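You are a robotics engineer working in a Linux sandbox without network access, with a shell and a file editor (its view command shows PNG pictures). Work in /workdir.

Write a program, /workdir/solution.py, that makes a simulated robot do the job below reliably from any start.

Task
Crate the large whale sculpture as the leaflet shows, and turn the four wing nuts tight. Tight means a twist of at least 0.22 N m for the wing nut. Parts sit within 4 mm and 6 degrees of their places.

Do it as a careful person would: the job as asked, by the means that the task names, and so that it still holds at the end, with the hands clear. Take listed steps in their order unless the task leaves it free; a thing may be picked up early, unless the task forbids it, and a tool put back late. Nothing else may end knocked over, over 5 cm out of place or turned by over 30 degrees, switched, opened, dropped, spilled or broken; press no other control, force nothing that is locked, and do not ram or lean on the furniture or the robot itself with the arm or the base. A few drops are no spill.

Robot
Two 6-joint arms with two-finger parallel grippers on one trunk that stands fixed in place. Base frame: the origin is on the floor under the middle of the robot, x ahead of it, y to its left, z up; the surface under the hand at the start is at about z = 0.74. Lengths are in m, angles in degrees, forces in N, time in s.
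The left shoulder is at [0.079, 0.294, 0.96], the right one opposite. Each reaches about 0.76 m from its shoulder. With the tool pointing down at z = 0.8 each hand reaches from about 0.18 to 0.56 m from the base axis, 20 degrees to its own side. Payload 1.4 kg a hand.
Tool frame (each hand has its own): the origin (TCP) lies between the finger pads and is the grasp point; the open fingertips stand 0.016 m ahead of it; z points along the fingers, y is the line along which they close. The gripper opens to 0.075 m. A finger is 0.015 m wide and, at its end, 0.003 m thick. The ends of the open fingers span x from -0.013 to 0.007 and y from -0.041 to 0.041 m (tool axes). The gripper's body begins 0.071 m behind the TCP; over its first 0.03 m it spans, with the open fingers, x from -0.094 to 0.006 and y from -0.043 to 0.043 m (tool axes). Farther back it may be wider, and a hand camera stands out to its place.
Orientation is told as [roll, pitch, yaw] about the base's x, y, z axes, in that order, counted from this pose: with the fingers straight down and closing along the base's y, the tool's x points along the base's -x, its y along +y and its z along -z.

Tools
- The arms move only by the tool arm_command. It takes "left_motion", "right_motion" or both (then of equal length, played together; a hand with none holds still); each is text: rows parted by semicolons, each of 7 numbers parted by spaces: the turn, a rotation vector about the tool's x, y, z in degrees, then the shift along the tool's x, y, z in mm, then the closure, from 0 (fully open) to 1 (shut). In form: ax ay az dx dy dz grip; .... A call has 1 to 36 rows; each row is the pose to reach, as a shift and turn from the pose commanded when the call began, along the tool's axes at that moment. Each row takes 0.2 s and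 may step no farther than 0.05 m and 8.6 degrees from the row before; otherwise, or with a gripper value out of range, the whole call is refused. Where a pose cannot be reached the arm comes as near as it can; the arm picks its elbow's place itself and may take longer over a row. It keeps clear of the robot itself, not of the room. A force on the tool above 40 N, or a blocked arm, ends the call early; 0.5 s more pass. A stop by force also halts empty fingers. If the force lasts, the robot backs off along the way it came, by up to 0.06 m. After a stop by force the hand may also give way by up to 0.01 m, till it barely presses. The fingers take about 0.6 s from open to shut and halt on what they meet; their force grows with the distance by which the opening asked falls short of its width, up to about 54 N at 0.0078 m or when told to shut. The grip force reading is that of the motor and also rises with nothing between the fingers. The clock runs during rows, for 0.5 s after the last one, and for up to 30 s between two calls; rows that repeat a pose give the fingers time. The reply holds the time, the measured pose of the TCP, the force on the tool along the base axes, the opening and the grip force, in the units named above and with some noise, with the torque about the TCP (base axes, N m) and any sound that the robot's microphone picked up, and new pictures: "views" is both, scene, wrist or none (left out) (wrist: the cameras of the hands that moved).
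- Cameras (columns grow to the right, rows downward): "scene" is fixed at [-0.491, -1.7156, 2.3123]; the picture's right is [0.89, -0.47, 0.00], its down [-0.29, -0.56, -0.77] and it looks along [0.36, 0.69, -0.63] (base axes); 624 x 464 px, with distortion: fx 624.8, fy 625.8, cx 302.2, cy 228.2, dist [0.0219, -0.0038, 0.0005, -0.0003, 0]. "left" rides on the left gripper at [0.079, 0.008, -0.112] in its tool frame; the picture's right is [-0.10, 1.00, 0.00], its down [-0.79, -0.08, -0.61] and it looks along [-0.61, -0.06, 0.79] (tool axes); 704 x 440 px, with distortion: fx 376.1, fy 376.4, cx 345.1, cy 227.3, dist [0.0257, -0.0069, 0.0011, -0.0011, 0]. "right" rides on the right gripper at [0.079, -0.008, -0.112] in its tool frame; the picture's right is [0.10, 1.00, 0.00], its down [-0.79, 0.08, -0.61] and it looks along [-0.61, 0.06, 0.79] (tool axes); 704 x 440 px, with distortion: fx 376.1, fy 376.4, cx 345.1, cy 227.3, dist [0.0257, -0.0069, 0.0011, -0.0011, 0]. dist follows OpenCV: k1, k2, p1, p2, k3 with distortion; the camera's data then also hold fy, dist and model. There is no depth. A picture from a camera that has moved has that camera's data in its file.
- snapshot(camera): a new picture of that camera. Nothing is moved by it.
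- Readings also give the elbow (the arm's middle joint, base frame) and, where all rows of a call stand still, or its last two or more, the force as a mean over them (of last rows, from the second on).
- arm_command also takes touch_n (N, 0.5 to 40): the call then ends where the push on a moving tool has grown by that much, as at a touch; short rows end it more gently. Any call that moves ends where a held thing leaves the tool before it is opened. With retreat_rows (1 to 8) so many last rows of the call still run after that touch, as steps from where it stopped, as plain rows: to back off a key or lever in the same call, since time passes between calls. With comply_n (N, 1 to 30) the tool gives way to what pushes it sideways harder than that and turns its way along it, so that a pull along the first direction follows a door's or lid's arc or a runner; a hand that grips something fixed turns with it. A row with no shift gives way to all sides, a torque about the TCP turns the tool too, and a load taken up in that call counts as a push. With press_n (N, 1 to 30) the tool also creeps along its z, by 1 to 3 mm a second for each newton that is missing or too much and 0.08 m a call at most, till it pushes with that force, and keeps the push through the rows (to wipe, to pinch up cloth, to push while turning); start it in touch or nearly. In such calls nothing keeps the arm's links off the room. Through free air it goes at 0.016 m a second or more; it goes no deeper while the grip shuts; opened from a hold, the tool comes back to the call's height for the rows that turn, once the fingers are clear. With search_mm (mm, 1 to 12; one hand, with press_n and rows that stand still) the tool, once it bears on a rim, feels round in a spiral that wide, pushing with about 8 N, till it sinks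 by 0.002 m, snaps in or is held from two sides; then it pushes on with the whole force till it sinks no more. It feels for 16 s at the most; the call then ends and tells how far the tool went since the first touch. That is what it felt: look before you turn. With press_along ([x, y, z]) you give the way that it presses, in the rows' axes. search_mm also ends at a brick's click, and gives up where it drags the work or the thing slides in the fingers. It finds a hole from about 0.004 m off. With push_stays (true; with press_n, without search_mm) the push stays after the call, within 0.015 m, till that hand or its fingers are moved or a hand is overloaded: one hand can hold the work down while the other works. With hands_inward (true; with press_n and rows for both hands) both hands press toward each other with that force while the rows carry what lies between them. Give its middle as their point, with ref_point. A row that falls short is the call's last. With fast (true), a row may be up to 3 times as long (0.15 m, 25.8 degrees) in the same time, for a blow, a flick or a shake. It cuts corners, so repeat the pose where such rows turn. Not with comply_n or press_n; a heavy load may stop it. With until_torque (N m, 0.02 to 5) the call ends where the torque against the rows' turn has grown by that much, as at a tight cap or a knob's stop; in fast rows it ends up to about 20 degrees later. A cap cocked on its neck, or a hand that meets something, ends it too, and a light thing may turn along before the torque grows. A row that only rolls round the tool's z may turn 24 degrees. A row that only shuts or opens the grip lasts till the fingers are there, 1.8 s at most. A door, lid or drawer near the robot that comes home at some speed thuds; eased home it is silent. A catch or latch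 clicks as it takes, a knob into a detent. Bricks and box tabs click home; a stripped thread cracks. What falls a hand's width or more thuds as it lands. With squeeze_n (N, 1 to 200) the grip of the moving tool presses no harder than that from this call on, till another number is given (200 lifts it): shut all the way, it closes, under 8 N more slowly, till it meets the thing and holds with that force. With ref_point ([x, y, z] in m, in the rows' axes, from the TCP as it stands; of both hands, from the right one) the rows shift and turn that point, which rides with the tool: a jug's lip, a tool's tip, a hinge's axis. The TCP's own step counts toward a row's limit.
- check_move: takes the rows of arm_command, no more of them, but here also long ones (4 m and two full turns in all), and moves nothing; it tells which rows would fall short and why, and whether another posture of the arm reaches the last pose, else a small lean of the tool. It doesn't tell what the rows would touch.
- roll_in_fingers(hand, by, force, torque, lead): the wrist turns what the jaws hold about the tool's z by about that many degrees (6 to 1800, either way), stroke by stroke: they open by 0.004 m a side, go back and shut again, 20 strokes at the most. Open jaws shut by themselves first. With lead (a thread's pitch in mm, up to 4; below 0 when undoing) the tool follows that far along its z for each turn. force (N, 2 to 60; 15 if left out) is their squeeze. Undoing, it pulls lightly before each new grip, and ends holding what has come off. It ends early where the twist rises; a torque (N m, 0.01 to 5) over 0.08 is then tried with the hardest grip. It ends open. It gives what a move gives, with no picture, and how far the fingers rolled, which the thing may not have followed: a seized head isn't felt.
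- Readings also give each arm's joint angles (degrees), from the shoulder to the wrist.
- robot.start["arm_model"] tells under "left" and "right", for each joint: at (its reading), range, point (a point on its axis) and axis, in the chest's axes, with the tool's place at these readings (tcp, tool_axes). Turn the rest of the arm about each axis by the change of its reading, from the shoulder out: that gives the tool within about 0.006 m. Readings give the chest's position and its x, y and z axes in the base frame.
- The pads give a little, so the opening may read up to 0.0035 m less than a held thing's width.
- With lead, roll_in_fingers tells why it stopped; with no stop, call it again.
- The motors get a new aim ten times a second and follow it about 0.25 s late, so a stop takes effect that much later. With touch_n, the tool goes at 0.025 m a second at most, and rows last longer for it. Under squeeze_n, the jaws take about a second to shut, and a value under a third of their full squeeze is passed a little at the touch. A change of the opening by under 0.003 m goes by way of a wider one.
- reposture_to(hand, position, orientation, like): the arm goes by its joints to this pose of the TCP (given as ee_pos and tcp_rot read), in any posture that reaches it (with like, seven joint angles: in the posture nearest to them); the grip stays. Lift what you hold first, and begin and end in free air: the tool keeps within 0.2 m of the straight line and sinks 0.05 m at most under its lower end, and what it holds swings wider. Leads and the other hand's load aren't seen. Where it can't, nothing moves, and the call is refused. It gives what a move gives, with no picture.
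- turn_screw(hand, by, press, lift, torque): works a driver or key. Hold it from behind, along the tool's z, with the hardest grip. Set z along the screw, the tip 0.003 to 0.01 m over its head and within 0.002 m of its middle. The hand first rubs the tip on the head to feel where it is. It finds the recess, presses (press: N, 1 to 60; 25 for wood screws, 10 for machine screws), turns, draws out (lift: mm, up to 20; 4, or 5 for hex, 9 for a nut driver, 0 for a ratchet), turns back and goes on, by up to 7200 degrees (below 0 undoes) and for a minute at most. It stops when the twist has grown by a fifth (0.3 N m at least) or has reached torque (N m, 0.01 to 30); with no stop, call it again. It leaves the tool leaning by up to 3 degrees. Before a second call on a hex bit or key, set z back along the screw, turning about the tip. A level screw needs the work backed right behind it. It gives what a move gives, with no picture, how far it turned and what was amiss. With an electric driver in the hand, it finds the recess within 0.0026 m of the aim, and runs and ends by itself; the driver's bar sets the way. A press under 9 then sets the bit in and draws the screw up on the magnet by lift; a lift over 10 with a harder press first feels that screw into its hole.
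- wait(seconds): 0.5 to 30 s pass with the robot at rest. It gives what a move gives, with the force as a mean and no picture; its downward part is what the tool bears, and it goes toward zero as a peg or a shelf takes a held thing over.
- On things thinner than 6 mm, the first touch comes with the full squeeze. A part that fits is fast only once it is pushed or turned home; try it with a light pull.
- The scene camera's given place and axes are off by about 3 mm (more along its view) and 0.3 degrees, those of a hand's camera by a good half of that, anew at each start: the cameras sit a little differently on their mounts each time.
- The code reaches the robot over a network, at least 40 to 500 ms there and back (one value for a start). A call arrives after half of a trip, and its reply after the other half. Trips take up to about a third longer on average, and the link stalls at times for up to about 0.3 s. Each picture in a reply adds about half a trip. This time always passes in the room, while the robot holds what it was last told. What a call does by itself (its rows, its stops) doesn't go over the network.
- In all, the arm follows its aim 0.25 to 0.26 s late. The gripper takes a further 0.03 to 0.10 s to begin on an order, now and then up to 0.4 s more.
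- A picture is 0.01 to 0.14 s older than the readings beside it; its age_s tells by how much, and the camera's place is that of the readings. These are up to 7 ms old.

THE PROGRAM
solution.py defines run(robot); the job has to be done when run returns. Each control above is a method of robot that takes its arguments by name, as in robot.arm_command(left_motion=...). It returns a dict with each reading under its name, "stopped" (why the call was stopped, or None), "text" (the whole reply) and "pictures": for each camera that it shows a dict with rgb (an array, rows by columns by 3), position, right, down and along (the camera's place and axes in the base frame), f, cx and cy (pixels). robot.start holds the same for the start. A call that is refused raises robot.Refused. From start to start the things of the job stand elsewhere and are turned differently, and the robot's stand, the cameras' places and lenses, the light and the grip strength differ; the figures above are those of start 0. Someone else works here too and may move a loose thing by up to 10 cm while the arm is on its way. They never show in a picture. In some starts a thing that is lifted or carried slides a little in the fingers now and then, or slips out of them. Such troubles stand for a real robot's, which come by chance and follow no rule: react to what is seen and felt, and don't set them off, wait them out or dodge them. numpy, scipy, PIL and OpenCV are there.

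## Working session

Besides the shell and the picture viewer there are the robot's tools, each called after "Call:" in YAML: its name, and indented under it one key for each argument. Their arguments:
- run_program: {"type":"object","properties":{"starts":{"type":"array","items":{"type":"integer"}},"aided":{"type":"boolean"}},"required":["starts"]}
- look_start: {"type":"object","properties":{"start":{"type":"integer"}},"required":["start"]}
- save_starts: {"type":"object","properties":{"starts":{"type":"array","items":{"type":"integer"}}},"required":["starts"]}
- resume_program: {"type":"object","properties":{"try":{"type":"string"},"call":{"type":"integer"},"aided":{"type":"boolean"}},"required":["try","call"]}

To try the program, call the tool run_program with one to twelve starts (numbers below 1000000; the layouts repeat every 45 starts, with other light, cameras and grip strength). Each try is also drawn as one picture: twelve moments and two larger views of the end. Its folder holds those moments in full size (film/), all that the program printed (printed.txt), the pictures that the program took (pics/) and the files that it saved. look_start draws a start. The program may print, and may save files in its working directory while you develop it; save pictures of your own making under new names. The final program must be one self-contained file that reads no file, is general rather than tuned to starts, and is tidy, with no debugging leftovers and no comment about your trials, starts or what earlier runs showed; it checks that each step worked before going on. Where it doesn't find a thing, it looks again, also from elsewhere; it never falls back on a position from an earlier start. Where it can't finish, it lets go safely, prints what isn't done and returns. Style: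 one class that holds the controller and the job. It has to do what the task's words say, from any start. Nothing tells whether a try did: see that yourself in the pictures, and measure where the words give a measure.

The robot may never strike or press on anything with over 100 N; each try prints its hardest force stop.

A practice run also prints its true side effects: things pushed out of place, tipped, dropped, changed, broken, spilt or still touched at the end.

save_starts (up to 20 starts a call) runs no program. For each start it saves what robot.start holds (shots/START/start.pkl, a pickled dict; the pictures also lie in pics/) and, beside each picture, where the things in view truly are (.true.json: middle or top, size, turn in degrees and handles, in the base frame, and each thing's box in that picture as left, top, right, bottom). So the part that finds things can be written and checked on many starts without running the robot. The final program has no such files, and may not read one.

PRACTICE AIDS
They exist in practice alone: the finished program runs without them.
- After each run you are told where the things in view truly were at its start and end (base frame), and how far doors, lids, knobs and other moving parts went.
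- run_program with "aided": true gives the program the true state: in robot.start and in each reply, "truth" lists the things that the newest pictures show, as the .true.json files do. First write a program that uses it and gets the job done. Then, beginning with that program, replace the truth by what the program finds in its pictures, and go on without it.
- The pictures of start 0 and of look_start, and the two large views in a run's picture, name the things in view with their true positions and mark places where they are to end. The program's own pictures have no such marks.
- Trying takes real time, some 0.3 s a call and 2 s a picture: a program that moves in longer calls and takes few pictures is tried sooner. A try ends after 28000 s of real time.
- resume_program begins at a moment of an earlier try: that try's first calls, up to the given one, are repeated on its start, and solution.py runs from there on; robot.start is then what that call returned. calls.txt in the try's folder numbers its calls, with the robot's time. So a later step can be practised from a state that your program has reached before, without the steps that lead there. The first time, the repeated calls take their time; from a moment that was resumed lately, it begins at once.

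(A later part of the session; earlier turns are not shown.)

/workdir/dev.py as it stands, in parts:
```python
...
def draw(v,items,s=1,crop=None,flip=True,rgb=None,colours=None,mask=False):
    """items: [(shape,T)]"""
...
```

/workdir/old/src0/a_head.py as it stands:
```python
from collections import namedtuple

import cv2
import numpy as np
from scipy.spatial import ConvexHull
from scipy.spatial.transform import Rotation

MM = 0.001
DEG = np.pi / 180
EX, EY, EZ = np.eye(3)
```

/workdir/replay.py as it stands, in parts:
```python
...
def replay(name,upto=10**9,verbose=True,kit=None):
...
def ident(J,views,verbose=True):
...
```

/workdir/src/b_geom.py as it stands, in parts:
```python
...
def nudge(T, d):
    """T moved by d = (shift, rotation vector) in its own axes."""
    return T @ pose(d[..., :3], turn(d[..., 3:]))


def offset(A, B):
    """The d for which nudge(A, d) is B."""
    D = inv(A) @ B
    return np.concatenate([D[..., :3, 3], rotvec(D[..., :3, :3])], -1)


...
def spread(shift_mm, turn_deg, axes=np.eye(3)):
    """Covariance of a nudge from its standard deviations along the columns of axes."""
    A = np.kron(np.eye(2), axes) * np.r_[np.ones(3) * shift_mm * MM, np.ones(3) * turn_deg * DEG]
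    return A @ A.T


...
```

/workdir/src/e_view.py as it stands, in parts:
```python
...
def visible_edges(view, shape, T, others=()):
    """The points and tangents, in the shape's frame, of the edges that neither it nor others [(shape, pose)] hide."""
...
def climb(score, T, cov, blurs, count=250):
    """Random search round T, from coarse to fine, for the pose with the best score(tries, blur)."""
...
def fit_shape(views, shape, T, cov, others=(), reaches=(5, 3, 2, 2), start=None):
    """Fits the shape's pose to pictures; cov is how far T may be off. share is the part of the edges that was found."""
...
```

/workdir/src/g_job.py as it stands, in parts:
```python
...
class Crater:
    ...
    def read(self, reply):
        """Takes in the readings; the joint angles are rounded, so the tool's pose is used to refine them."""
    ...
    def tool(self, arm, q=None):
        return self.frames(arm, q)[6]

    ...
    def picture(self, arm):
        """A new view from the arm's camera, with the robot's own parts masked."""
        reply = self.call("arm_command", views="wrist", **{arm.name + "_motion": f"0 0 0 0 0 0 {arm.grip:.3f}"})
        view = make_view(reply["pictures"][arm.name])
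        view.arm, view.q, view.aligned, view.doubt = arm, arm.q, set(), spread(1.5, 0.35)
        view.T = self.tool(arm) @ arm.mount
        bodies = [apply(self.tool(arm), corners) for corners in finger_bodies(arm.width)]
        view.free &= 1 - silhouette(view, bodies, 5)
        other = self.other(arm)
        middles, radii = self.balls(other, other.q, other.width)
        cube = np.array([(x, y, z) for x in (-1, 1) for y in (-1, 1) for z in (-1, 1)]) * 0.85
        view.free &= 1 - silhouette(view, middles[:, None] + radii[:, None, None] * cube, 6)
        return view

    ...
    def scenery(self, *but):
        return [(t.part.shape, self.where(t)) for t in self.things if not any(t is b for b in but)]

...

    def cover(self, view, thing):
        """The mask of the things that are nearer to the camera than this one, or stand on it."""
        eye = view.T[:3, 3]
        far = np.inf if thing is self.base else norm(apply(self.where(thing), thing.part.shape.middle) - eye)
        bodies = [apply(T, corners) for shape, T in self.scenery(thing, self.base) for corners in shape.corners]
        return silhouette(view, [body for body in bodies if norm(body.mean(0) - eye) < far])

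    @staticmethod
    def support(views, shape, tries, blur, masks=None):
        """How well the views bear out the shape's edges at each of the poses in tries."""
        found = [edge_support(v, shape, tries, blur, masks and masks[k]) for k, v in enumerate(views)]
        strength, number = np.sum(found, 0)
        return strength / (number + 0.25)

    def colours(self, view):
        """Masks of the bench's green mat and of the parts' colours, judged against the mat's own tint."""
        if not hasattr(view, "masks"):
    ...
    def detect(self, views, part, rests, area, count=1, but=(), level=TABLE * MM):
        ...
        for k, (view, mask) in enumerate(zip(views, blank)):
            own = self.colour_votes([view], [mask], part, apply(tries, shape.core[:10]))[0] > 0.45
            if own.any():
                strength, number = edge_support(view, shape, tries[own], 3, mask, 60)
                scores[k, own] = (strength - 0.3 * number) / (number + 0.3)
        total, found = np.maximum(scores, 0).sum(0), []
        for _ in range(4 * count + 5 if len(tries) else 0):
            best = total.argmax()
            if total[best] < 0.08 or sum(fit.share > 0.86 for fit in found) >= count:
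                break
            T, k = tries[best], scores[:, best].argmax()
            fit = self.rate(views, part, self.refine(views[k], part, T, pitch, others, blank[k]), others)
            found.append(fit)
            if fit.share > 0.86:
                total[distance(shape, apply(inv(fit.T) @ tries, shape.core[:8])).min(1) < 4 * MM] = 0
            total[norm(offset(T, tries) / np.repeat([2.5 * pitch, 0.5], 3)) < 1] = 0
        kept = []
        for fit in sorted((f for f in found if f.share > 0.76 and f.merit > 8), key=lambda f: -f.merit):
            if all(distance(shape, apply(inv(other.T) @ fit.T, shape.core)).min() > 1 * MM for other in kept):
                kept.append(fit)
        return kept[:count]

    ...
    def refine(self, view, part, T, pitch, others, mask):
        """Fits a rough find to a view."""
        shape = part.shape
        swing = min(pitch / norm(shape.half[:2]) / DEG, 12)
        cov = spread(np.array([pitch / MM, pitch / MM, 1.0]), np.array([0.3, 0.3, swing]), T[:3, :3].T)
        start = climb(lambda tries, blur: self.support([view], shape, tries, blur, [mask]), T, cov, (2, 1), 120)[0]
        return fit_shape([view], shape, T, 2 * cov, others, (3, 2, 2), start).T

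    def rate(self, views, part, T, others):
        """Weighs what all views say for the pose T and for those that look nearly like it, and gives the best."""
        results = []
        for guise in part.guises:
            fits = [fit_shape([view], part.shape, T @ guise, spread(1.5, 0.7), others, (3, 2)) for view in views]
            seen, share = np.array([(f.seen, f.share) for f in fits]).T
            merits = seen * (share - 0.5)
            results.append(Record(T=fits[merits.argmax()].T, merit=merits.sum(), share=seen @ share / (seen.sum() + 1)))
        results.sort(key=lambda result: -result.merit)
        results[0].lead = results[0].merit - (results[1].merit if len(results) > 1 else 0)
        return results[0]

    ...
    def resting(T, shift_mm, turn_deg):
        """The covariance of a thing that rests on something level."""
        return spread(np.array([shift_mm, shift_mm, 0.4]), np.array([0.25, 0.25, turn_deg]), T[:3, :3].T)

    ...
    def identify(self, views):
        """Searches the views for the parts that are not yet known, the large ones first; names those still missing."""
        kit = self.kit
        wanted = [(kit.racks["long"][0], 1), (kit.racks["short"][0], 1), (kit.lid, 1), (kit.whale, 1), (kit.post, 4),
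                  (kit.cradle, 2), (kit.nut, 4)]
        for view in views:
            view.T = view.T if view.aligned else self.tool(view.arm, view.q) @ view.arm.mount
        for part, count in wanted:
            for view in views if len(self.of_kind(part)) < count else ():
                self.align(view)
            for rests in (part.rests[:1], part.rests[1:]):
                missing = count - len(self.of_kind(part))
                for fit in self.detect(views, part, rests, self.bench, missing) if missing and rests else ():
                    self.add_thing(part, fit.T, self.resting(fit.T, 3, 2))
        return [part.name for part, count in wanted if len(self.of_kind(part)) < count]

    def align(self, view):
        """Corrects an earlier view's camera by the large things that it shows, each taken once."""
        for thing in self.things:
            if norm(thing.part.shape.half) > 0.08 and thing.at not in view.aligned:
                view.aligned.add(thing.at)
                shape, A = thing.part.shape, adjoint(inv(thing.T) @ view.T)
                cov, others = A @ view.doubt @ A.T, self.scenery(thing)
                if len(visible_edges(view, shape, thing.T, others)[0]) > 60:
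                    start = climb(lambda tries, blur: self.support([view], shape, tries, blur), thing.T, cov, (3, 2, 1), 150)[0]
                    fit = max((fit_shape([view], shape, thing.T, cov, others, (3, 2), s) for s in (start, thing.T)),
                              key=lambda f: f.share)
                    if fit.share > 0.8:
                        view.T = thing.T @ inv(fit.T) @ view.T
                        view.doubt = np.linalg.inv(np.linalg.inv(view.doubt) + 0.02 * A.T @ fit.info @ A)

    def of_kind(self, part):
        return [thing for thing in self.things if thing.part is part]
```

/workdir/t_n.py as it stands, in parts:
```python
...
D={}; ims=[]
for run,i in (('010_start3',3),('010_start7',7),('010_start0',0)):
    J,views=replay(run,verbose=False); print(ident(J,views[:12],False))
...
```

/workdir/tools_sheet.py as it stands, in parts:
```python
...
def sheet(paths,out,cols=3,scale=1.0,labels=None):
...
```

View /workdir/tmp/a.png

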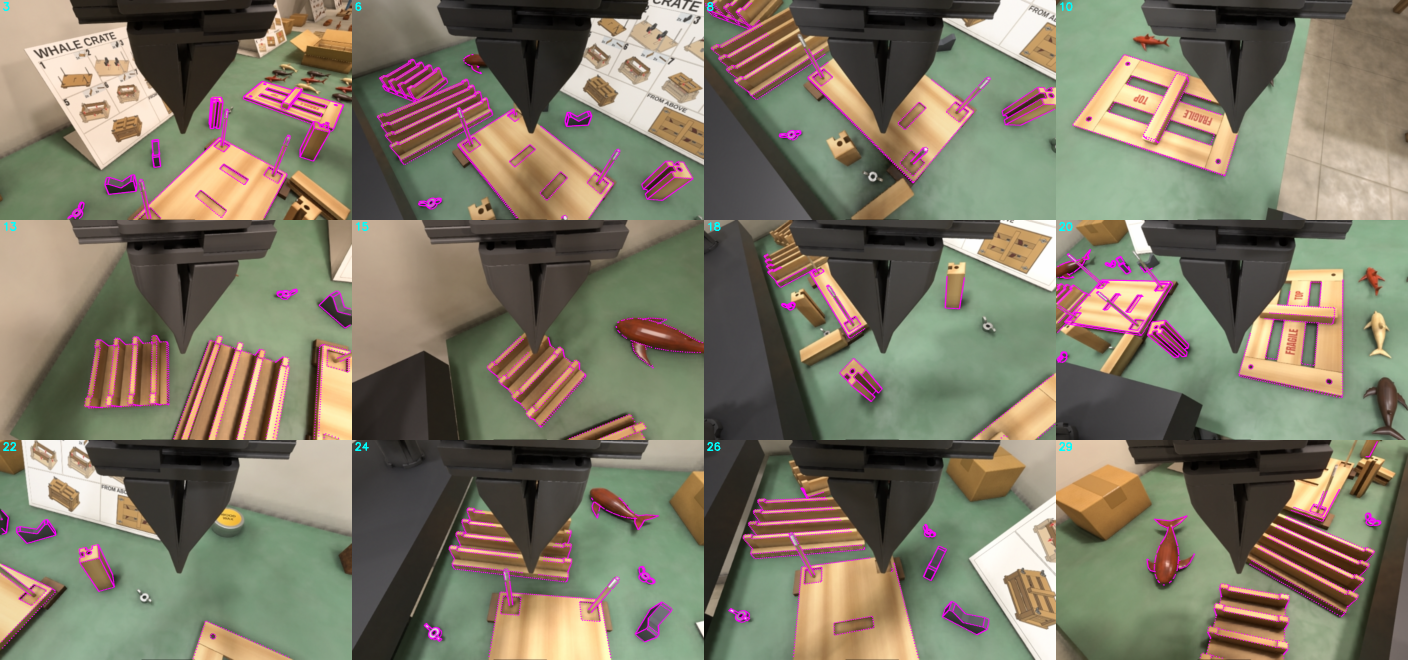

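```bash
cd /workdir && python - <<'E'
p='src/g_job.py'; s=open(p).read()
a=s.index("    def align(self"); b=s.index("    def of_kind(")
s=s[:a]+s[b:]
s=s.replace('''        for view in views:
            view.T = view.T if view.aligned else self.tool(view.arm, view.q) @ view.arm.mount
''','')
s=s.replace('''            for view in views if len(self.of_kind(part)) < count else ():
                self.align(view)
''','')
s=s.replace("view.arm, view.q, view.aligned, view.doubt = arm, arm.q, set(), spread(1.5, 0.35)","view.arm = arm")
a=s.index("    def rate(self"); b=s.index("    @staticmethod\n    def resting(")
s=s[:a]+'''    def rate(self, views, blank, part, T, others):
        """Weighs what all views say for the pose T and for those that look nearly like it, and gives the best."""
        shape, cov, fits = part.shape, spread(2.2, 0.7), []
        for view, mask in zip(views, blank):
            if len(visible_edges(view, shape, T, others)[0]) > 25:
                start = climb(lambda tries, blur: self.support([view], shape, tries, blur, [mask]), T, cov, (3, 1), 100)[0]
                near = max((fit_shape([view], shape, T, cov, others, (3, 2), s) for s in (start, T)), key=lambda f: f.share)
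                fits.append([fit_shape([view], shape, near.T @ guise, cov, others, (2,)) for guise in part.guises])
        if not fits:
            return Record(T=T, merit=0.0, share=0.0, lead=0.0)
        seen, share = np.moveaxis([[(f.seen, f.share) for f in row] for row in fits], -1, 0)
        merits = (seen * (share - 0.6)).sum(0)
        k = merits.argmax()
        weights = seen[:, k] * share[:, k] ** 6 + 1e-9
        T = T @ part.guises[k]
        T = nudge(T, weights @ offset(T, np.array([row[k].T for row in fits])) / weights.sum())
        return Record(T=T, merit=merits[k], share=seen[:, k] @ share[:, k] / (seen[:, k].sum() + 1),
                      lead=merits[k] - np.delete(merits, k).max(initial=0))

'''+s[b:]
s=s.replace("self.rate(views, part, self.refine(","self.rate(views, blank, part, self.refine(")
s=s.replace("sum(fit.share > 0.86 for fit in found) >= count","sum(fit.share > 0.82 for fit in found) >= count").replace("if fit.share > 0.86:\n","if fit.share > 0.82:\n")
s=s.replace("f.share > 0.76 and f.merit > 8","f.share > 0.78 and f.merit > 8")
open(p,'w').write(s)
E
cat > t_x.py <<'E'
from replay import *
for run in ('010_start3','010_start7','010_start0'):
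    J,views=replay(run,45,False); views=views[:10]
    print(ident(J,views,True))
sheet([draw(v,J.scenery(),mask=True) for v in views[:12]],'tmp/a.png',4,0.5,[v.n for v in views])
E
python t_x.py
```

```text
long rack 4.1s 
      (-63.6 250.9 -27.8|-0.1 -0.3 -0.1) share 0.97 merit 760 lead 760
short rack 1.8s 
      (-46.8 436.0 -27.2|-0.3 0.1 161.6) share 0.97 merit 366 lead 366
lid 1.8s 
      (77.3 -379.3 -25.9|-0.1 -0.2 2.2) share 0.94 merit 681 lead 681
whale 0.6s 
      (161.6 226.0 -24.8|-0.3 -0.4 -168.6) share 0.89 merit 155 lead 155
post 3.5s 
      (108.8 -187.5 -25.7|0.0 -0.1 71.6) share 0.94 merit 235 lead 69 
      (-121.5 -112.7 -26.0|-0.0 0.0 152.8) share 0.90 merit 182 lead 54 
      (-167.9 -261.6 -26.4|0.0 -0.0 -149.6) share 0.95 merit 143 lead 53
post 2.0s
cradle 1.2s 
      (164.7 14.3 -24.7|0.1 -0.1 24.6) share 0.94 merit 99 lead 99 
      (146.6 86.8 -24.2|0.2 -0.2 59.1) share 0.94 merit 95 lead 95
nut 1.1s 
      (-176.9 -129.4 -26.2|-0.0 0.0 75.9) share 0.93 merit 51 lead 51 
      (-140.6 142.6 -25.9|-0.1 -0.0 164.1) share 0.90 merit 51 lead 51 
      (-201.5 53.9 -25.9|-0.0 -0.0 112.3) share 0.93 merit 44 lead 44 
      (-140.5 99.0 -25.9|-0.1 -0.1 155.6) share 0.90 merit 40 lead 40
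['post']
long rack 3.9s 
      (-78.3 244.8 -28.1|0.2 0.2 177.7) share 0.94 merit 857 lead 857
short rack 2.2s 
      (-108.0 449.6 -27.7|0.2 -0.2 5.9) share 0.92 merit 549 lead 549
lid 2.1s 
      (68.8 -417.5 -26.3|0.0 0.1 103.6) share 0.91 merit 540 lead 540
whale 1.3s
post 3.4s 
      (-152.9 -89.8 -25.4|0.0 -0.0 178.7) share 0.88 merit 176 lead 63 
      (150.1 -160.8 -26.1|0.1 -0.1 -90.7) share 0.94 merit 124 lead 44 
      (124.9 -223.7 -25.6|0.2 -0.2 -8.9) share 0.94 merit 90 lead 28
post 2.2s
cradle 0.7s 
      (164.4 -21.3 -25.5|-0.3 -0.0 98.5) share 0.92 merit 89 lead 89 
      (127.3 167.3 -26.5|-0.4 -0.0 105.4) share 0.91 merit 61 lead 61
nut 3.3s 
      (-158.5 -182.0 -26.0|-0.1 0.1 8.7) share 0.86 merit 57 lead 57 
      (-151.0 106.0 -26.0|-0.0 0.0 54.1) share 0.89 merit 54 lead 54 
      (-142.0 19.1 -26.3|-0.1 0.0 46.7) share 0.86 merit 44 lead 44
['whale', 'post', 'nut']
long rack 4.1s 
      (-72.1 254.8 -27.9|0.3 -0.2 -2.8) share 0.96 merit 704 lead 704
short rack 1.7s 
      (-62.2 435.3 -26.5|0.5 -0.3 22.1) share 0.94 merit 413 lead 413
lid 2.0s 
      (6.8 -480.9 -24.7|0.6 -0.3 180.0) share 0.94 merit 467 lead 467
whale 0.5s 
      (163.2 383.0 -24.6|-0.3 0.0 128.5) share 0.82 merit 62 lead 62
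post 3.0s 
      (138.5 -199.7 -26.2|0.1 0.0 42.6) share 0.96 merit 222 lead 79 
      (-125.1 -32.1 -25.4|0.1 -0.0 -14.0) share 0.96 merit 169 lead 57 
      (-99.6 -253.3 -25.8|0.0 0.0 -165.3) share 0.96 merit 141 lead 40
post 2.5s
cradle 1.3s 
      (164.1 111.1 -24.4|-0.0 -0.1 49.0) share 0.91 merit 91 lead 91 
      (174.4 5.7 -25.4|0.1 0.0 141.2) share 0.94 merit 63 lead 63
nut 2.9s 
      (-176.8 72.8 -25.9|-0.0 0.0 146.2) share 0.88 merit 59 lead 59 
      (183.4 199.4 -25.0|-0.0 -0.1 116.9) share 0.83 merit 40 lead 40 
      (139.5 -284.3 -25.7|0.0 0.1 73.9) share 0.88 merit 37 lead 37
['post', 'nut']
```

View /workdir/tmp/a.png

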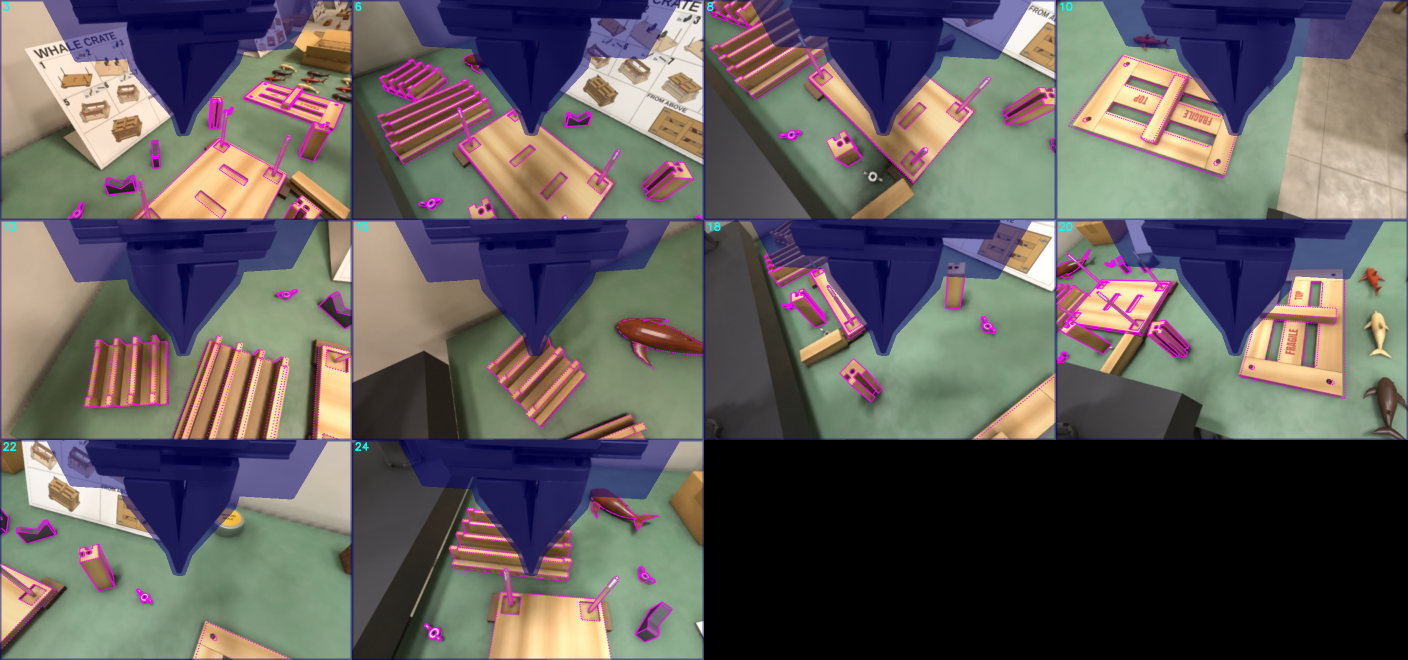

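```bash
cd /workdir && ls -la . src runs | head -100 && wc -l src/*.py *.py
```

```text
.:
total 128
drwxr-xr-x 10 agent agent 4096 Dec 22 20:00 .
drwxr-xr-x 22 root  root  4096 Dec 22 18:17 ..
drwxr-xr-x  2 agent agent 4096 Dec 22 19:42 __pycache__
-rw-r--r--  1 agent agent 2579 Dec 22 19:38 ba.py
-rw-r--r--  1 agent agent 5432 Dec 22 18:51 calfit.py
-rw-r--r--  1 agent agent 3103 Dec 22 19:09 dev.py
-rw-r--r--  1 agent agent 2596 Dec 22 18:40 explib.py
-rw-r--r--  1 agent agent 4122 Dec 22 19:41 harness.py
-rw-r--r--  1 agent agent 2307 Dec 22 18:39 kin.py
drwxr-xr-x  3 agent agent 4096 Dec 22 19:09 old
drwxr-xr-x  2 agent agent 4096 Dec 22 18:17 pics
-rw-r--r--  1 agent agent 2023 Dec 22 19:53 replay.py
drwxr-xr-x 15 agent agent 4096 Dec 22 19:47 runs
drwxr-xr-x 50 agent agent 4096 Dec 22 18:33 shots
-rw-r--r--  1 agent agent 1848 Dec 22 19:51 show.py
-rw-r--r--  1 agent agent 1301 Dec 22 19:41 solution.py
drwxr-xr-x  2 agent agent 4096 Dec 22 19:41 src
drwxr-xr-x  3 agent agent 4096 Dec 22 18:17 start0
-rw-r--r--  1 agent agent  952 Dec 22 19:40 t_d.py
-rw-r--r--  1 agent agent  478 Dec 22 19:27 t_d2.py
-rw-r--r--  1 agent agent 1566 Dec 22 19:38 t_f.py
-rw-r--r--  1 agent agent 1300 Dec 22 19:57 t_l.py
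-rw-r--r--  1 agent agent  637 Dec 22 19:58 t_n.py
-rw-r--r--  1 agent agent 1524 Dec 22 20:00 t_n2.py
-rw-r--r--  1 agent agent  867 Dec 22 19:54 t_w.py
-rw-r--r--  1 agent agent 1942 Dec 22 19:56 t_w2.py
-rw-r--r--  1 agent agent  254 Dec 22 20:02 t_x.py
drwxr-xr-x  2 agent agent 4096 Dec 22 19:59 tmp
-rw-r--r--  1 agent agent 1079 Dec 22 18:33 tools_lay.py
-rw-r--r--  1 agent agent  626 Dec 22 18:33 tools_sheet.py

runs:
total 60
drwxr-xr-x 15 agent agent 4096 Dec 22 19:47 .
drwxr-xr-x 10 agent agent 4096 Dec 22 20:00 ..
drwxr-xr-x  3 agent agent 4096 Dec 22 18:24 002_start1
drwxr-xr-x  4 agent agent 4096 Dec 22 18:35 005_start7
drwxr-xr-x  4 agent agent 4096 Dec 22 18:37 006_start3
drwxr-xr-x  4 agent agent 4096 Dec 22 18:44 007_start7
drwxr-xr-x  4 agent agent 4096 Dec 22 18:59 008_start3
drwxr-xr-x  4 agent agent 4096 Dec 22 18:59 008_start5
drwxr-xr-x  4 agent agent 4096 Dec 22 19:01 008_start7
drwxr-xr-x  4 agent agent 4096 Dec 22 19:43 009_start0
drwxr-xr-x  4 agent agent 4096 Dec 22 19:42 009_start3
drwxr-xr-x  4 agent agent 4096 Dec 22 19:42 009_start7
drwxr-xr-x  4 agent agent 4096 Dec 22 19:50 010_start0
drwxr-xr-x  4 agent agent 4096 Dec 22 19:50 010_start3
drwxr-xr-x  4 agent agent 4096 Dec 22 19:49 010_start7

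src:
total 92
drwxr-xr-x  2 agent agent  4096 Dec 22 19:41 .
drwxr-xr-x 10 agent agent  4096 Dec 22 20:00 ..
-rw-r--r--  1 agent agent   621 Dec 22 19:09 a_head.py
-rw-r--r--  1 agent agent  2562 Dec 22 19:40 b_geom.py
-rw-r--r--  1 agent agent  5993 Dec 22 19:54 c_shape.py
-rw-r--r--  1 agent agent  8260 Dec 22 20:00 d_parts.py
-rw-r--r--  1 agent agent  8644 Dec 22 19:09 e_view.py
-rw-r--r--  1 agent agent  7828 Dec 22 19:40 f_arm.py
-rw-r--r--  1 agent agent 36198 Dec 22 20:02 g_job.py
    16 src/a_head.py
    91 src/b_geom.py
   135 src/c_shape.py
   160 src/d_parts.py
   167 src/e_view.py
   146 src/f_arm.py
   631 src/g_job.py
    37 ba.py
    85 calfit.py
    50 dev.py
    44 explib.py
    61 harness.py
    45 kin.py
    38 replay.py
    29 show.py
    26 solution.py
    16 t_d.py
    12 t_d2.py
    33 t_f.py
    23 t_l.py
    13 t_n.py
    27 t_n2.py
    18 t_w.py
    36 t_w2.py
     5 t_x.py
    17 tools_lay.py
    12 tools_sheet.py
  1973 total
```

```bash
cd /workdir && cat src/a_head.py src/b_geom.py src/c_shape.py
```

```text
"""Crates the large whale sculpture: cradles, whale, posts, two rounds of slats, lid and four wing nuts.

All poses are 4 x 4 matrices in the crate's frame, whose origin is the middle of the base's top face. The arms' readings
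are some degrees off, so one Kalman filter estimates their errors together with the poses of the things, from the edges
of each thing's model fitted to the hand cameras' pictures.
"""
from types import SimpleNamespace as Record

import cv2
import numpy as np
from scipy.spatial import ConvexHull
from scipy.spatial.transform import Rotation

MM = 0.001
DEG = np.pi / 180
EX, EY, EZ = np.eye(3)


# ---------------------------------------------------------------- rigid poses

def unit(v):
    v = np.asarray(v, float)
    return v / np.maximum(np.linalg.norm(v, axis=-1, keepdims=True), 1e-12)


def norm(v):
    return np.linalg.norm(v, axis=-1)


def wrap(angle, period=2 * np.pi):
    return (angle + period / 2) % period - period / 2


def turn(vector):
    vector = np.asarray(vector, float)
    return cv2.Rodrigues(vector)[0] if vector.ndim == 1 else Rotation.from_rotvec(vector).as_matrix()


def rotvec(R):
    return Rotation.from_matrix(R).as_rotvec()


def pose(p=(0, 0, 0), R=np.eye(3)):
    p = np.asarray(p, float)
    T = np.zeros(np.broadcast_shapes(p.shape[:-1], R.shape[:-2]) + (4, 4))
    T[..., :3, :3], T[..., :3, 3], T[..., 3, 3] = R, p, 1
    return T


def flat(x, y, z, yaw=0.0):
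    """An upright pose from millimetres and degrees."""
    return pose(np.array([x, y, z]) * MM, turn(EZ * yaw * DEG))


def inv(T):
    R = np.swapaxes(T[..., :3, :3], -1, -2)
    return pose(-(R @ T[..., :3, 3:])[..., 0], R)


def apply(T, points):
    points = np.asarray(points, float)
    if points.ndim == 1:
        return T[..., :3, :3] @ points + T[..., :3, 3]
    return points @ np.swapaxes(T[..., :3, :3], -1, -2) + T[..., None, :3, 3]


def shifted(T, d):
    return pose(T[..., :3, 3] + d, T[..., :3, :3])


def swung(T, vector, point):
    """T turned by a rotation vector about a point."""
    return pose(point, turn(vector)) @ shifted(T, -np.asarray(point))


def nudge(T, d):
    """T moved by d = (shift, rotation vector) in its own axes."""
    return T @ pose(d[..., :3], turn(d[..., 3:]))


def offset(A, B):
    """The d for which nudge(A, d) is B."""
    D = inv(A) @ B
    return np.concatenate([D[..., :3, 3], rotvec(D[..., :3, :3])], -1)


def adjoint(T):
    """Takes a small nudge in the axes of T to the same motion in the axes that T is given in."""
    A = np.zeros((6, 6))
    A[:3, :3] = A[3:, 3:] = T[:3, :3]
    A[:3, 3:] = np.cross(T[:3, 3], T[:3, :3].T).T
    return A


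def yaw_of(T):
    return np.arctan2(T[..., 1, 0], T[..., 0, 0])


def spread(shift_mm, turn_deg, axes=np.eye(3)):
    """Covariance of a nudge from its standard deviations along the columns of axes."""
    A = np.kron(np.eye(2), axes) * np.r_[np.ones(3) * shift_mm * MM, np.ones(3) * turn_deg * DEG]
    return A @ A.T


def grid(area, pitch, level):
    """Points on a level that fill the area between two corners."""
    return np.stack(np.meshgrid(*[np.arange(a, b, pitch) for a, b in np.transpose(area)], [level]), -1).reshape(-1, 3)


# ---------------------------------------------------------------- shapes: edges to see and convex solids to avoid

def rectangle(w, h, x=0.0, y=0.0):
    return np.array([(-w, -h), (w, -h), (w, h), (-w, h)]) / 2 + (x, y)


def circle(radius, x=0.0, y=0.0, n=12):
    a = np.arange(n) * 2 * np.pi / n
    return np.c_[np.cos(a), np.sin(a)] * radius * (1 + 0.66 * (1 / np.cos(np.pi / n) - 1)) + (x, y)


def edge(a, b, n1, n2):
    """A straight edge, in millimetres, between faces with the normals n1 and n2."""
    return [("edge", np.array([a, b, unit(n1), unit(n2)], float))]


def rim(outline, z, up=1, hollow=False):
    """The edges round a level face, or round a hole in it; the outline runs anticlockwise."""
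    return [piece for a, b in zip(outline, np.roll(outline, -1, 0))
            for piece in edge((*a, z), (*b, z), EZ * up, EZ * up if hollow else (b[1] - a[1], a[0] - b[0], 0))]


def prism(outline, z0, z1, bevel=0.0):
    outline = np.asarray(outline, float)
    along = unit(np.roll(outline, -1, 0) - outline)
    sides = np.c_[along[:, 1], -along[:, 0], np.zeros(len(along))]
    pieces = rim(outline, z0 + bevel, -1) + rim(outline, z1 - bevel)
    for k, p in enumerate(outline):
        if np.cross(sides[k - 1], sides[k])[2] > 0.55:
            pieces += edge((*p, z0 + 1), (*p, z1 - 1), sides[k - 1], sides[k])
    return pieces


def pocket(outline, depth):
    floor = []
    for a, b in zip(outline, np.roll(outline, -1, 0)):
        wall = unit([a[1] - b[1], b[0] - a[0], 0]) - 0.45 * EZ
        floor += edge((*a, -depth), (*b, -depth), wall, wall)
    return rim(outline, 0, hollow=True) + floor


def tube(*stations):
    """A round body through stations (x, y, z, radius); its outline depends on the view."""
    return [("tube", np.array([a, b], float)) for a, b in zip(stations, stations[1:])]


def solid(corners):
    return [("solid", np.array(corners, float))]


def block(outline, z0, z1):
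    return solid([(*p, z) for p in outline for z in (z0, z1)])


def moved(pieces, T):
    result = []
    for kind, data in pieces:
        data, places = data.copy(), 2 if kind == "edge" else len(data)
        data[:, :3] = data[:, :3] @ T[:3, :3].T
        data[:places, :3] += T[:3, 3] / MM
        result.append((kind, data))
    return result


def stood_up(pieces):
    """Pieces drawn in the xy plane, turned into the xz plane."""
    return moved(pieces, pose(R=turn(EX * np.pi / 2)))


def make_shape(pieces, pitch, wide=1.0):
    """Samples the pieces every pitch millimetres into arrays in metres; its tubes are so much wider along y."""
    edges, tubes, planes, corners = [np.zeros((0, 12))], [np.zeros((0, 9))], [], []
    for kind, data in pieces:
        if kind == "solid":
            planes.append(np.unique(ConvexHull(data * MM).equations.round(6), axis=0))
            corners.append(data * MM)
            continue
        step = data[1] - data[0]
        n = max(1, round(norm(step) / pitch))
        line = (data[0] + np.outer((np.arange(n) + 0.5) / n, step)) * MM
        if kind == "edge":
            edges.append(np.c_[line, np.tile(np.r_[unit(step), data[2], data[3]], (n, 1))])
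        else:
            tubes += [np.c_[line, np.tile(np.r_[unit(step[:3]), step[3] / norm(step[:3]), side], (n, 1))]
                      for side in (1, -1)]
    most = max(len(p) for p in planes)
    low, high = np.vstack(corners).min(0), np.vstack(corners).max(0)
    shape = Record(edges=np.vstack(edges), tubes=np.vstack(tubes), corners=corners, middle=(low + high) / 2,
                   half=(high - low) / 2, pitch=pitch, stretch=np.array([1, wide, 1]),
                   planes=np.array([p[np.arange(most) % len(p)] for p in planes]))
    trial = np.random.default_rng(0).uniform(low, high, (1500, 3))
    shape.core = trial[distance(shape, trial) < -1.2 * MM][:24]
    return shape


def outline(shape, eye, every=1):
    """Points and tangents of the shape's edges, and which of them face each eye; all in the shape's frame."""
    E, U, eye = shape.edges[::every], shape.tubes[::every | 1], eye[..., None, :]
    ray = unit(eye - E[:, :3])
    facing = np.maximum((ray * E[:, 6:9]).sum(-1), (ray * E[:, 9:12]).sum(-1)) > 0.08
    points, tangents = np.broadcast_to(E[:, :3], ray.shape), np.broadcast_to(E[:, 3:6], ray.shape)
    if not len(U):
        return points, tangents, facing
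    ray = unit(eye / shape.stretch - U[:, :3])
    across = U[:, 4:7] - ray * (ray * U[:, 4:7]).sum(-1, keepdims=True)
    lean = np.clip(U[:, 7] / np.maximum(norm(across), 0.02), -1, 1)[..., None]
    normal = U[:, 8:] * np.sqrt(1 - lean ** 2) * np.cross(ray, unit(across)) - lean * unit(across)
    return (np.concatenate([points, (U[:, :3] + U[:, 3:4] * normal) * shape.stretch], -2),
            np.concatenate([tangents, np.cross(ray, normal) * shape.stretch], -2),
            np.concatenate([facing, np.abs(lean[..., 0]) < 1], -1))


def distance(shape, points):
    """A lower bound of each point's distance from the shape, below zero inside it."""
    planes = shape.planes.reshape(-1, 4)
    heights = points @ planes[:, :3].T + planes[:, 3]
    return heights.reshape(*points.shape[:-1], *shape.planes.shape[:2]).max(-1).min(-1)


def hidden(shape, eye, points):
    """Which points lie behind the shape; all in the shape's frame."""
    length = norm(points - eye)
    rays = (points - eye) / length[:, None]
    depth, radius = rays @ (shape.middle - eye), norm(shape.half)
    near = np.flatnonzero((np.sum((shape.middle - eye) ** 2) - depth ** 2 < radius ** 2) & (depth - radius < length))
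    result = np.zeros(len(points), bool)
    if len(near):
        slope = np.tensordot(rays[near], shape.planes[..., :3], (1, 2)) + 1e-12
        t = -(shape.planes[..., :3] @ eye + shape.planes[..., 3] + 0.4 * MM) / slope
        enter = np.maximum(np.where(slope < 0, t, -np.inf).max(2), 0)
        leave = np.minimum(np.where(slope > 0, t, np.inf).min(2), length[near, None])
        result[near] = (enter < leave).any(1)
    return result
```

```bash
cd /workdir && cat src/d_parts.py
```

```text
# ---------------------------------------------------------------- the kit (millimetres)

TABLE = -25.7
RODS = [(x, y) for x in (63, -63) for y in (118, -118)]
ROD_TOP = 111.5
SLOTS = (22.0, -64.0)
SUNK = -4.8                 # the floor of the slots and sockets
POST_TOP = SUNK + 95
LID_TOP = POST_TOP + 9.5
RACK_FLOOR = 6.0
PAD = np.array([-3.0, 0.0, 5.0])        # the middle of the finger pads in the tool's frame


def base_shape():
    plate = rectangle(168, 278)
    pieces = prism(plate, -11, 0) + block(plate, TABLE, SUNK - 1) + block(rectangle(206, 290), TABLE, -14)
    for x, y in RODS:
        pieces += pocket(rectangle(29.2, 29.2, x, y), -SUNK) + block(circle(2.7, x, y, 6), SUNK, ROD_TOP)
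        pieces += tube((x, y, 0, 2.8), (x, y, 85, 2.8)) + tube((x, y, 88, 2.95), (x, y, 109, 2.95))
        pieces += rim(circle(2.2, x, y, 6), ROD_TOP, hollow=True)
    for y in SLOTS:
        pieces += pocket(rectangle(59, 17.2, 0, y), -SUNK)
    return make_shape(pieces, 3.5)


def post_shape():
    """Its grooves face +x and +y."""
    a, g, d = 14, 4.5, 7.5
    section = [(-a, -a), (a, -a), (a, -g), (d, -g), (d, g), (a, g), (a, a), (g, a), (g, d), (-g, d), (-g, a), (-a, a)]
    pieces = prism(section, 0, 95, 1.0) + rim(circle(3.5), 95, 1, True) + rim(circle(3.5), 0, -1, True)
    for x0, y0, x1, y1 in ((-a, -a, d, d), (0, -a, a, -g), (-a, 0, -g, a), (g, g, a, a)):
        pieces += block([(x0, y0), (x1, y0), (x1, y1), (x0, y1)], 0.5, 94.5)
    return make_shape(pieces, 2.5)


def cradle_shape():
    pieces = prism([(-28.7, 0.3), (28.7, 0.3), (28.7, 35.3), (22.6, 35.3), (0, 17.6), (-22.6, 35.3), (-28.7, 35.3)], -7.8, 7.8)
    for s in (1, -1):
        pieces += block([(-s, 0), (29 * s, 0), (29 * s, 35.5), (22.6 * s, 35.5), (-s, 17)], -8, 8)
    return make_shape(stood_up(pieces), 2.0)


def slat_pieces(length):
    a, e = length / 2, length / 2 - 13.8
    half = [(e, 4.5), (e, 0.3), (a, 0.3), (a, 43.7), (e, 43.7), (e, 39.5)]
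    pieces = prism(half + [(-x, z) for x, z in half[::-1]], -4, 4) + block(rectangle(length, 35, 0, 22), -4, 4)
    for s in (1, -1):
        pieces += block(rectangle(a - e, 44, s * (a + e) / 2, 22), -4, 4)
    return stood_up(pieces)


def rack_places():
    return [flat(0, 34 * (k - 1.5), RACK_FLOOR) for k in range(4)]


def rack_shape(length, filled):
    pieces = prism(rectangle(length, 136), 0, 16.5) + block(rectangle(length, 136), 0, 16.2)
    for place in rack_places() if filled else ():
        pieces += moved(slat_pieces(length), place)
    return make_shape(pieces, 4.0)


def lid_shape():
    top, bar = LID_TOP - POST_TOP, rectangle(21.2, 130)
    pieces = prism(rectangle(272, 162), 0, top) + prism(bar, top, 30.5) + block(bar, top, 31)
    pieces += block(rectangle(272, 40), 0, top)
    for s in (1, -1):
        pieces += rim(rectangle(192, 21, 0, 30.5 * s), top, hollow=True)
        pieces += block(rectangle(272, 40, 0, 61 * s), 0, top) + block(rectangle(40, 162, 116 * s), 0, top)
        for r in (1, -1):
            pieces += rim(circle(3.85, 118 * s, 63 * r, 8), top, hollow=True)
    return make_shape(pieces, 4.0)


def nut_shape():
    wing = np.array([(7.6, 2.5), (13.2, 4.8), (17.8, 11), (17.5, 16.3), (14.6, 18.3), (9.3, 16.1), (6.5, 9)])
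    pieces = tube((0, 0, 0.5, 7.9), (0, 0, 8.3, 7.8)) + block(circle(7.7, n=10), 0, 8.8) + rim(circle(3.4), 8.8, hollow=True)
    pieces += rim(circle(7.7, n=16), 8.8) + rim(circle(7.8, n=16), 0, -1) + rim(circle(3.4), 0, -1, True)
    for yaw in (0, 180):
        pieces += moved(stood_up(prism(wing, -1.7, 1.7) + block(wing, -1.8, 1.8)), flat(0, 0, 0, yaw))
    return make_shape(pieces, 1.5)


def whale_shape():
    """Its head points along +x."""
    wide = 1.11
    body = [(-54, 28.8, 3.5), (-44, 24.6, 5.5), (-32, 21.2, 8.5), (-18, 20, 12.2), (0, 20.6, 16.8), (20, 20.1, 19.7),
            (40, 20.2, 19.9), (54, 19, 18.9), (66, 17.7, 14.4), (74, 17.6, 10), (79, 18, 5.8)]
    fins = [[(50.7, 23, 12.1), (43.9, 35.6, 8.2), (33.6, 42.8, 6), (9.2, 51.2, 2.3), (20.2, 36.2, 4.2), (30.5, 22, 12.7)],
            [(-51.8, 5, 28.1), (-62.5, 22.2, 30.3), (-80.6, 38, 33.2), (-76.3, 18.8, 31.7), (-70.5, 0, 31.6)]]
    pieces = tube(*[(x, 0, z, r) for x, z, r in body])
    rings = [[(x, y * wide, z + up) for y, up in circle(0.95 * r, n=10)] for x, z, r in [*body[::2], (83, 18, 2)]]
    for a, b in zip(rings, rings[1:]):
        pieces += solid(a + b)
    for fin in fins:
        for s in (1, -1):
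            points = np.array(fin, float) * (1, s, 1)
            pieces += [piece for a, b in zip(points, points[1:]) for piece in edge(a, b, EZ, -EZ)]
            pieces += solid(np.vstack([points + 0.3 * EZ, points - 0.3 * EZ]))
    return make_shape(pieces, 3.0, wide)


def make_part(name, shape, colour, holds=(), twins=(), lying=(), period=180, guises=(0,), squeeze=200, weight=0.0):
    """holds: (point, closing axis, width, cost); twins: turns about its middle that leave it the same;
    lying: turns that bring it from upright to its other ways of resting; guises: yaws at which it looks much the same."""
    corners = np.vstack(shape.corners)
    rests = [pose()] + [pose(-np.r_[(R @ shape.middle)[:2], (corners @ R.T)[:, 2].min()], R)
                        for R in (turn(np.array(v) * DEG) for v in lying)]
    grasps, widths, costs = [], [], []
    for point, axis, width, cost in holds:
        for y in (unit(axis), -unit(axis)):
            first = unit(np.cross(y, np.cross(y, EZ))) if abs(y[2]) < 0.9 else EX
            for angle in np.arange(0, 360, 7.5) * DEG:
                z = turn(y * angle) @ first
                R = np.c_[np.cross(y, z), y, z]
                grasps.append(pose((np.array(point) - R @ PAD) * MM, R))
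                widths.append(width * MM)
                costs.append(cost)
    twins = [pose()] + [swung(pose(), unit(axis) * np.pi, shape.middle) for axis in twins]
    return Record(name=name, shape=shape, colour=colour, rests=rests, twins=twins, period=period * DEG, squeeze=squeeze,
                  weight=weight, guises=[flat(0, 0, 0, yaw) for yaw in guises],
                  grasps=np.array(grasps), widths=np.array(widths), costs=np.array(costs))


def make_kit():
    kit = Record(base=make_part("base", base_shape(), "wood"))
    kit.cradle = make_part(
        "cradle", cradle_shape(), "grey", twins=[EZ], lying=[(90, 0, 0), (0, 90, 0), (180, 0, 0)],
        holds=[((0, 0, 20), EY, 16, 0), ((19, 0, 22), EY, 16, 0.4), ((-19, 0, 22), EY, 16, 0.4), ((0, 0, 24), EX, 58, 0.5)])
    kit.whale = make_part(
        "whale", whale_shape(), "red", period=360, weight=1.0,
        holds=[((x, 0, 25), EY, 39, abs(x - 20) / 20) for x in (10, 20, 30)])
    kit.post = make_part(
        "post", post_shape(), "wood", period=90, guises=(0, 90, 180, 270), twins=[(1, 1, 0)], lying=[(90, 0, 0)], weight=0.4,
        holds=[((0, 0, z), axis, 28, abs(z - 47.5) / 80) for z in (25, 47.5, 70) for axis in (EX, EY)])
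    kit.racks = {}
    for name, length, along in (("long", 220, (0, 25, -25)), ("short", 110, (0, 15, -15))):
        setattr(kit, name, make_part(
            name + " slat", make_shape(slat_pieces(length), 3.0), "wood", twins=[EZ, EX, EY], lying=[(90, 0, 0)],
            weight=length / 500, holds=[((x, 0, z), EY, 8, abs(x) / 30) for x in along for z in (28, 16)]))
        kit.racks[name] = [make_part(name + " rack", rack_shape(length, filled), "wood") for filled in (True, False)]
    kit.lid = make_part(
        "lid", lid_shape(), "wood", twins=[EZ], weight=2.0,
        holds=[((0, y, z), EX, 21, abs(y) / 20 + (z - 23) / 10) for y in (0, 15, -15) for z in (23, 26)])
    kit.nut = make_part(
        "nut", nut_shape(), "grey", twins=[EZ],
        holds=[((0, 0, z), EY, 16, (z - 12.5) / 5) for z in (12.5, 14)])
    return kit


def room_shape():
    """What stands round the work: the wall on the left, the leaflet with the box beside it, and the robot's stand."""
    leaflet = solid([(x, y, z) for y in (-260, 270) for x, z in ((280, TABLE), (425, 235), (480, TABLE))])
    return make_shape(leaflet + block(rectangle(1500, 100, 0, 650), -300, 900)
                      + block(rectangle(200, 340, 420, 430), TABLE, 90), 10.0)


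PLATE_POINTS = np.array([(x, y, 0) for x in (-70, -25, 25, 70) for y in (-125, -80, -25, 45, 90, 125)]) * MM
```

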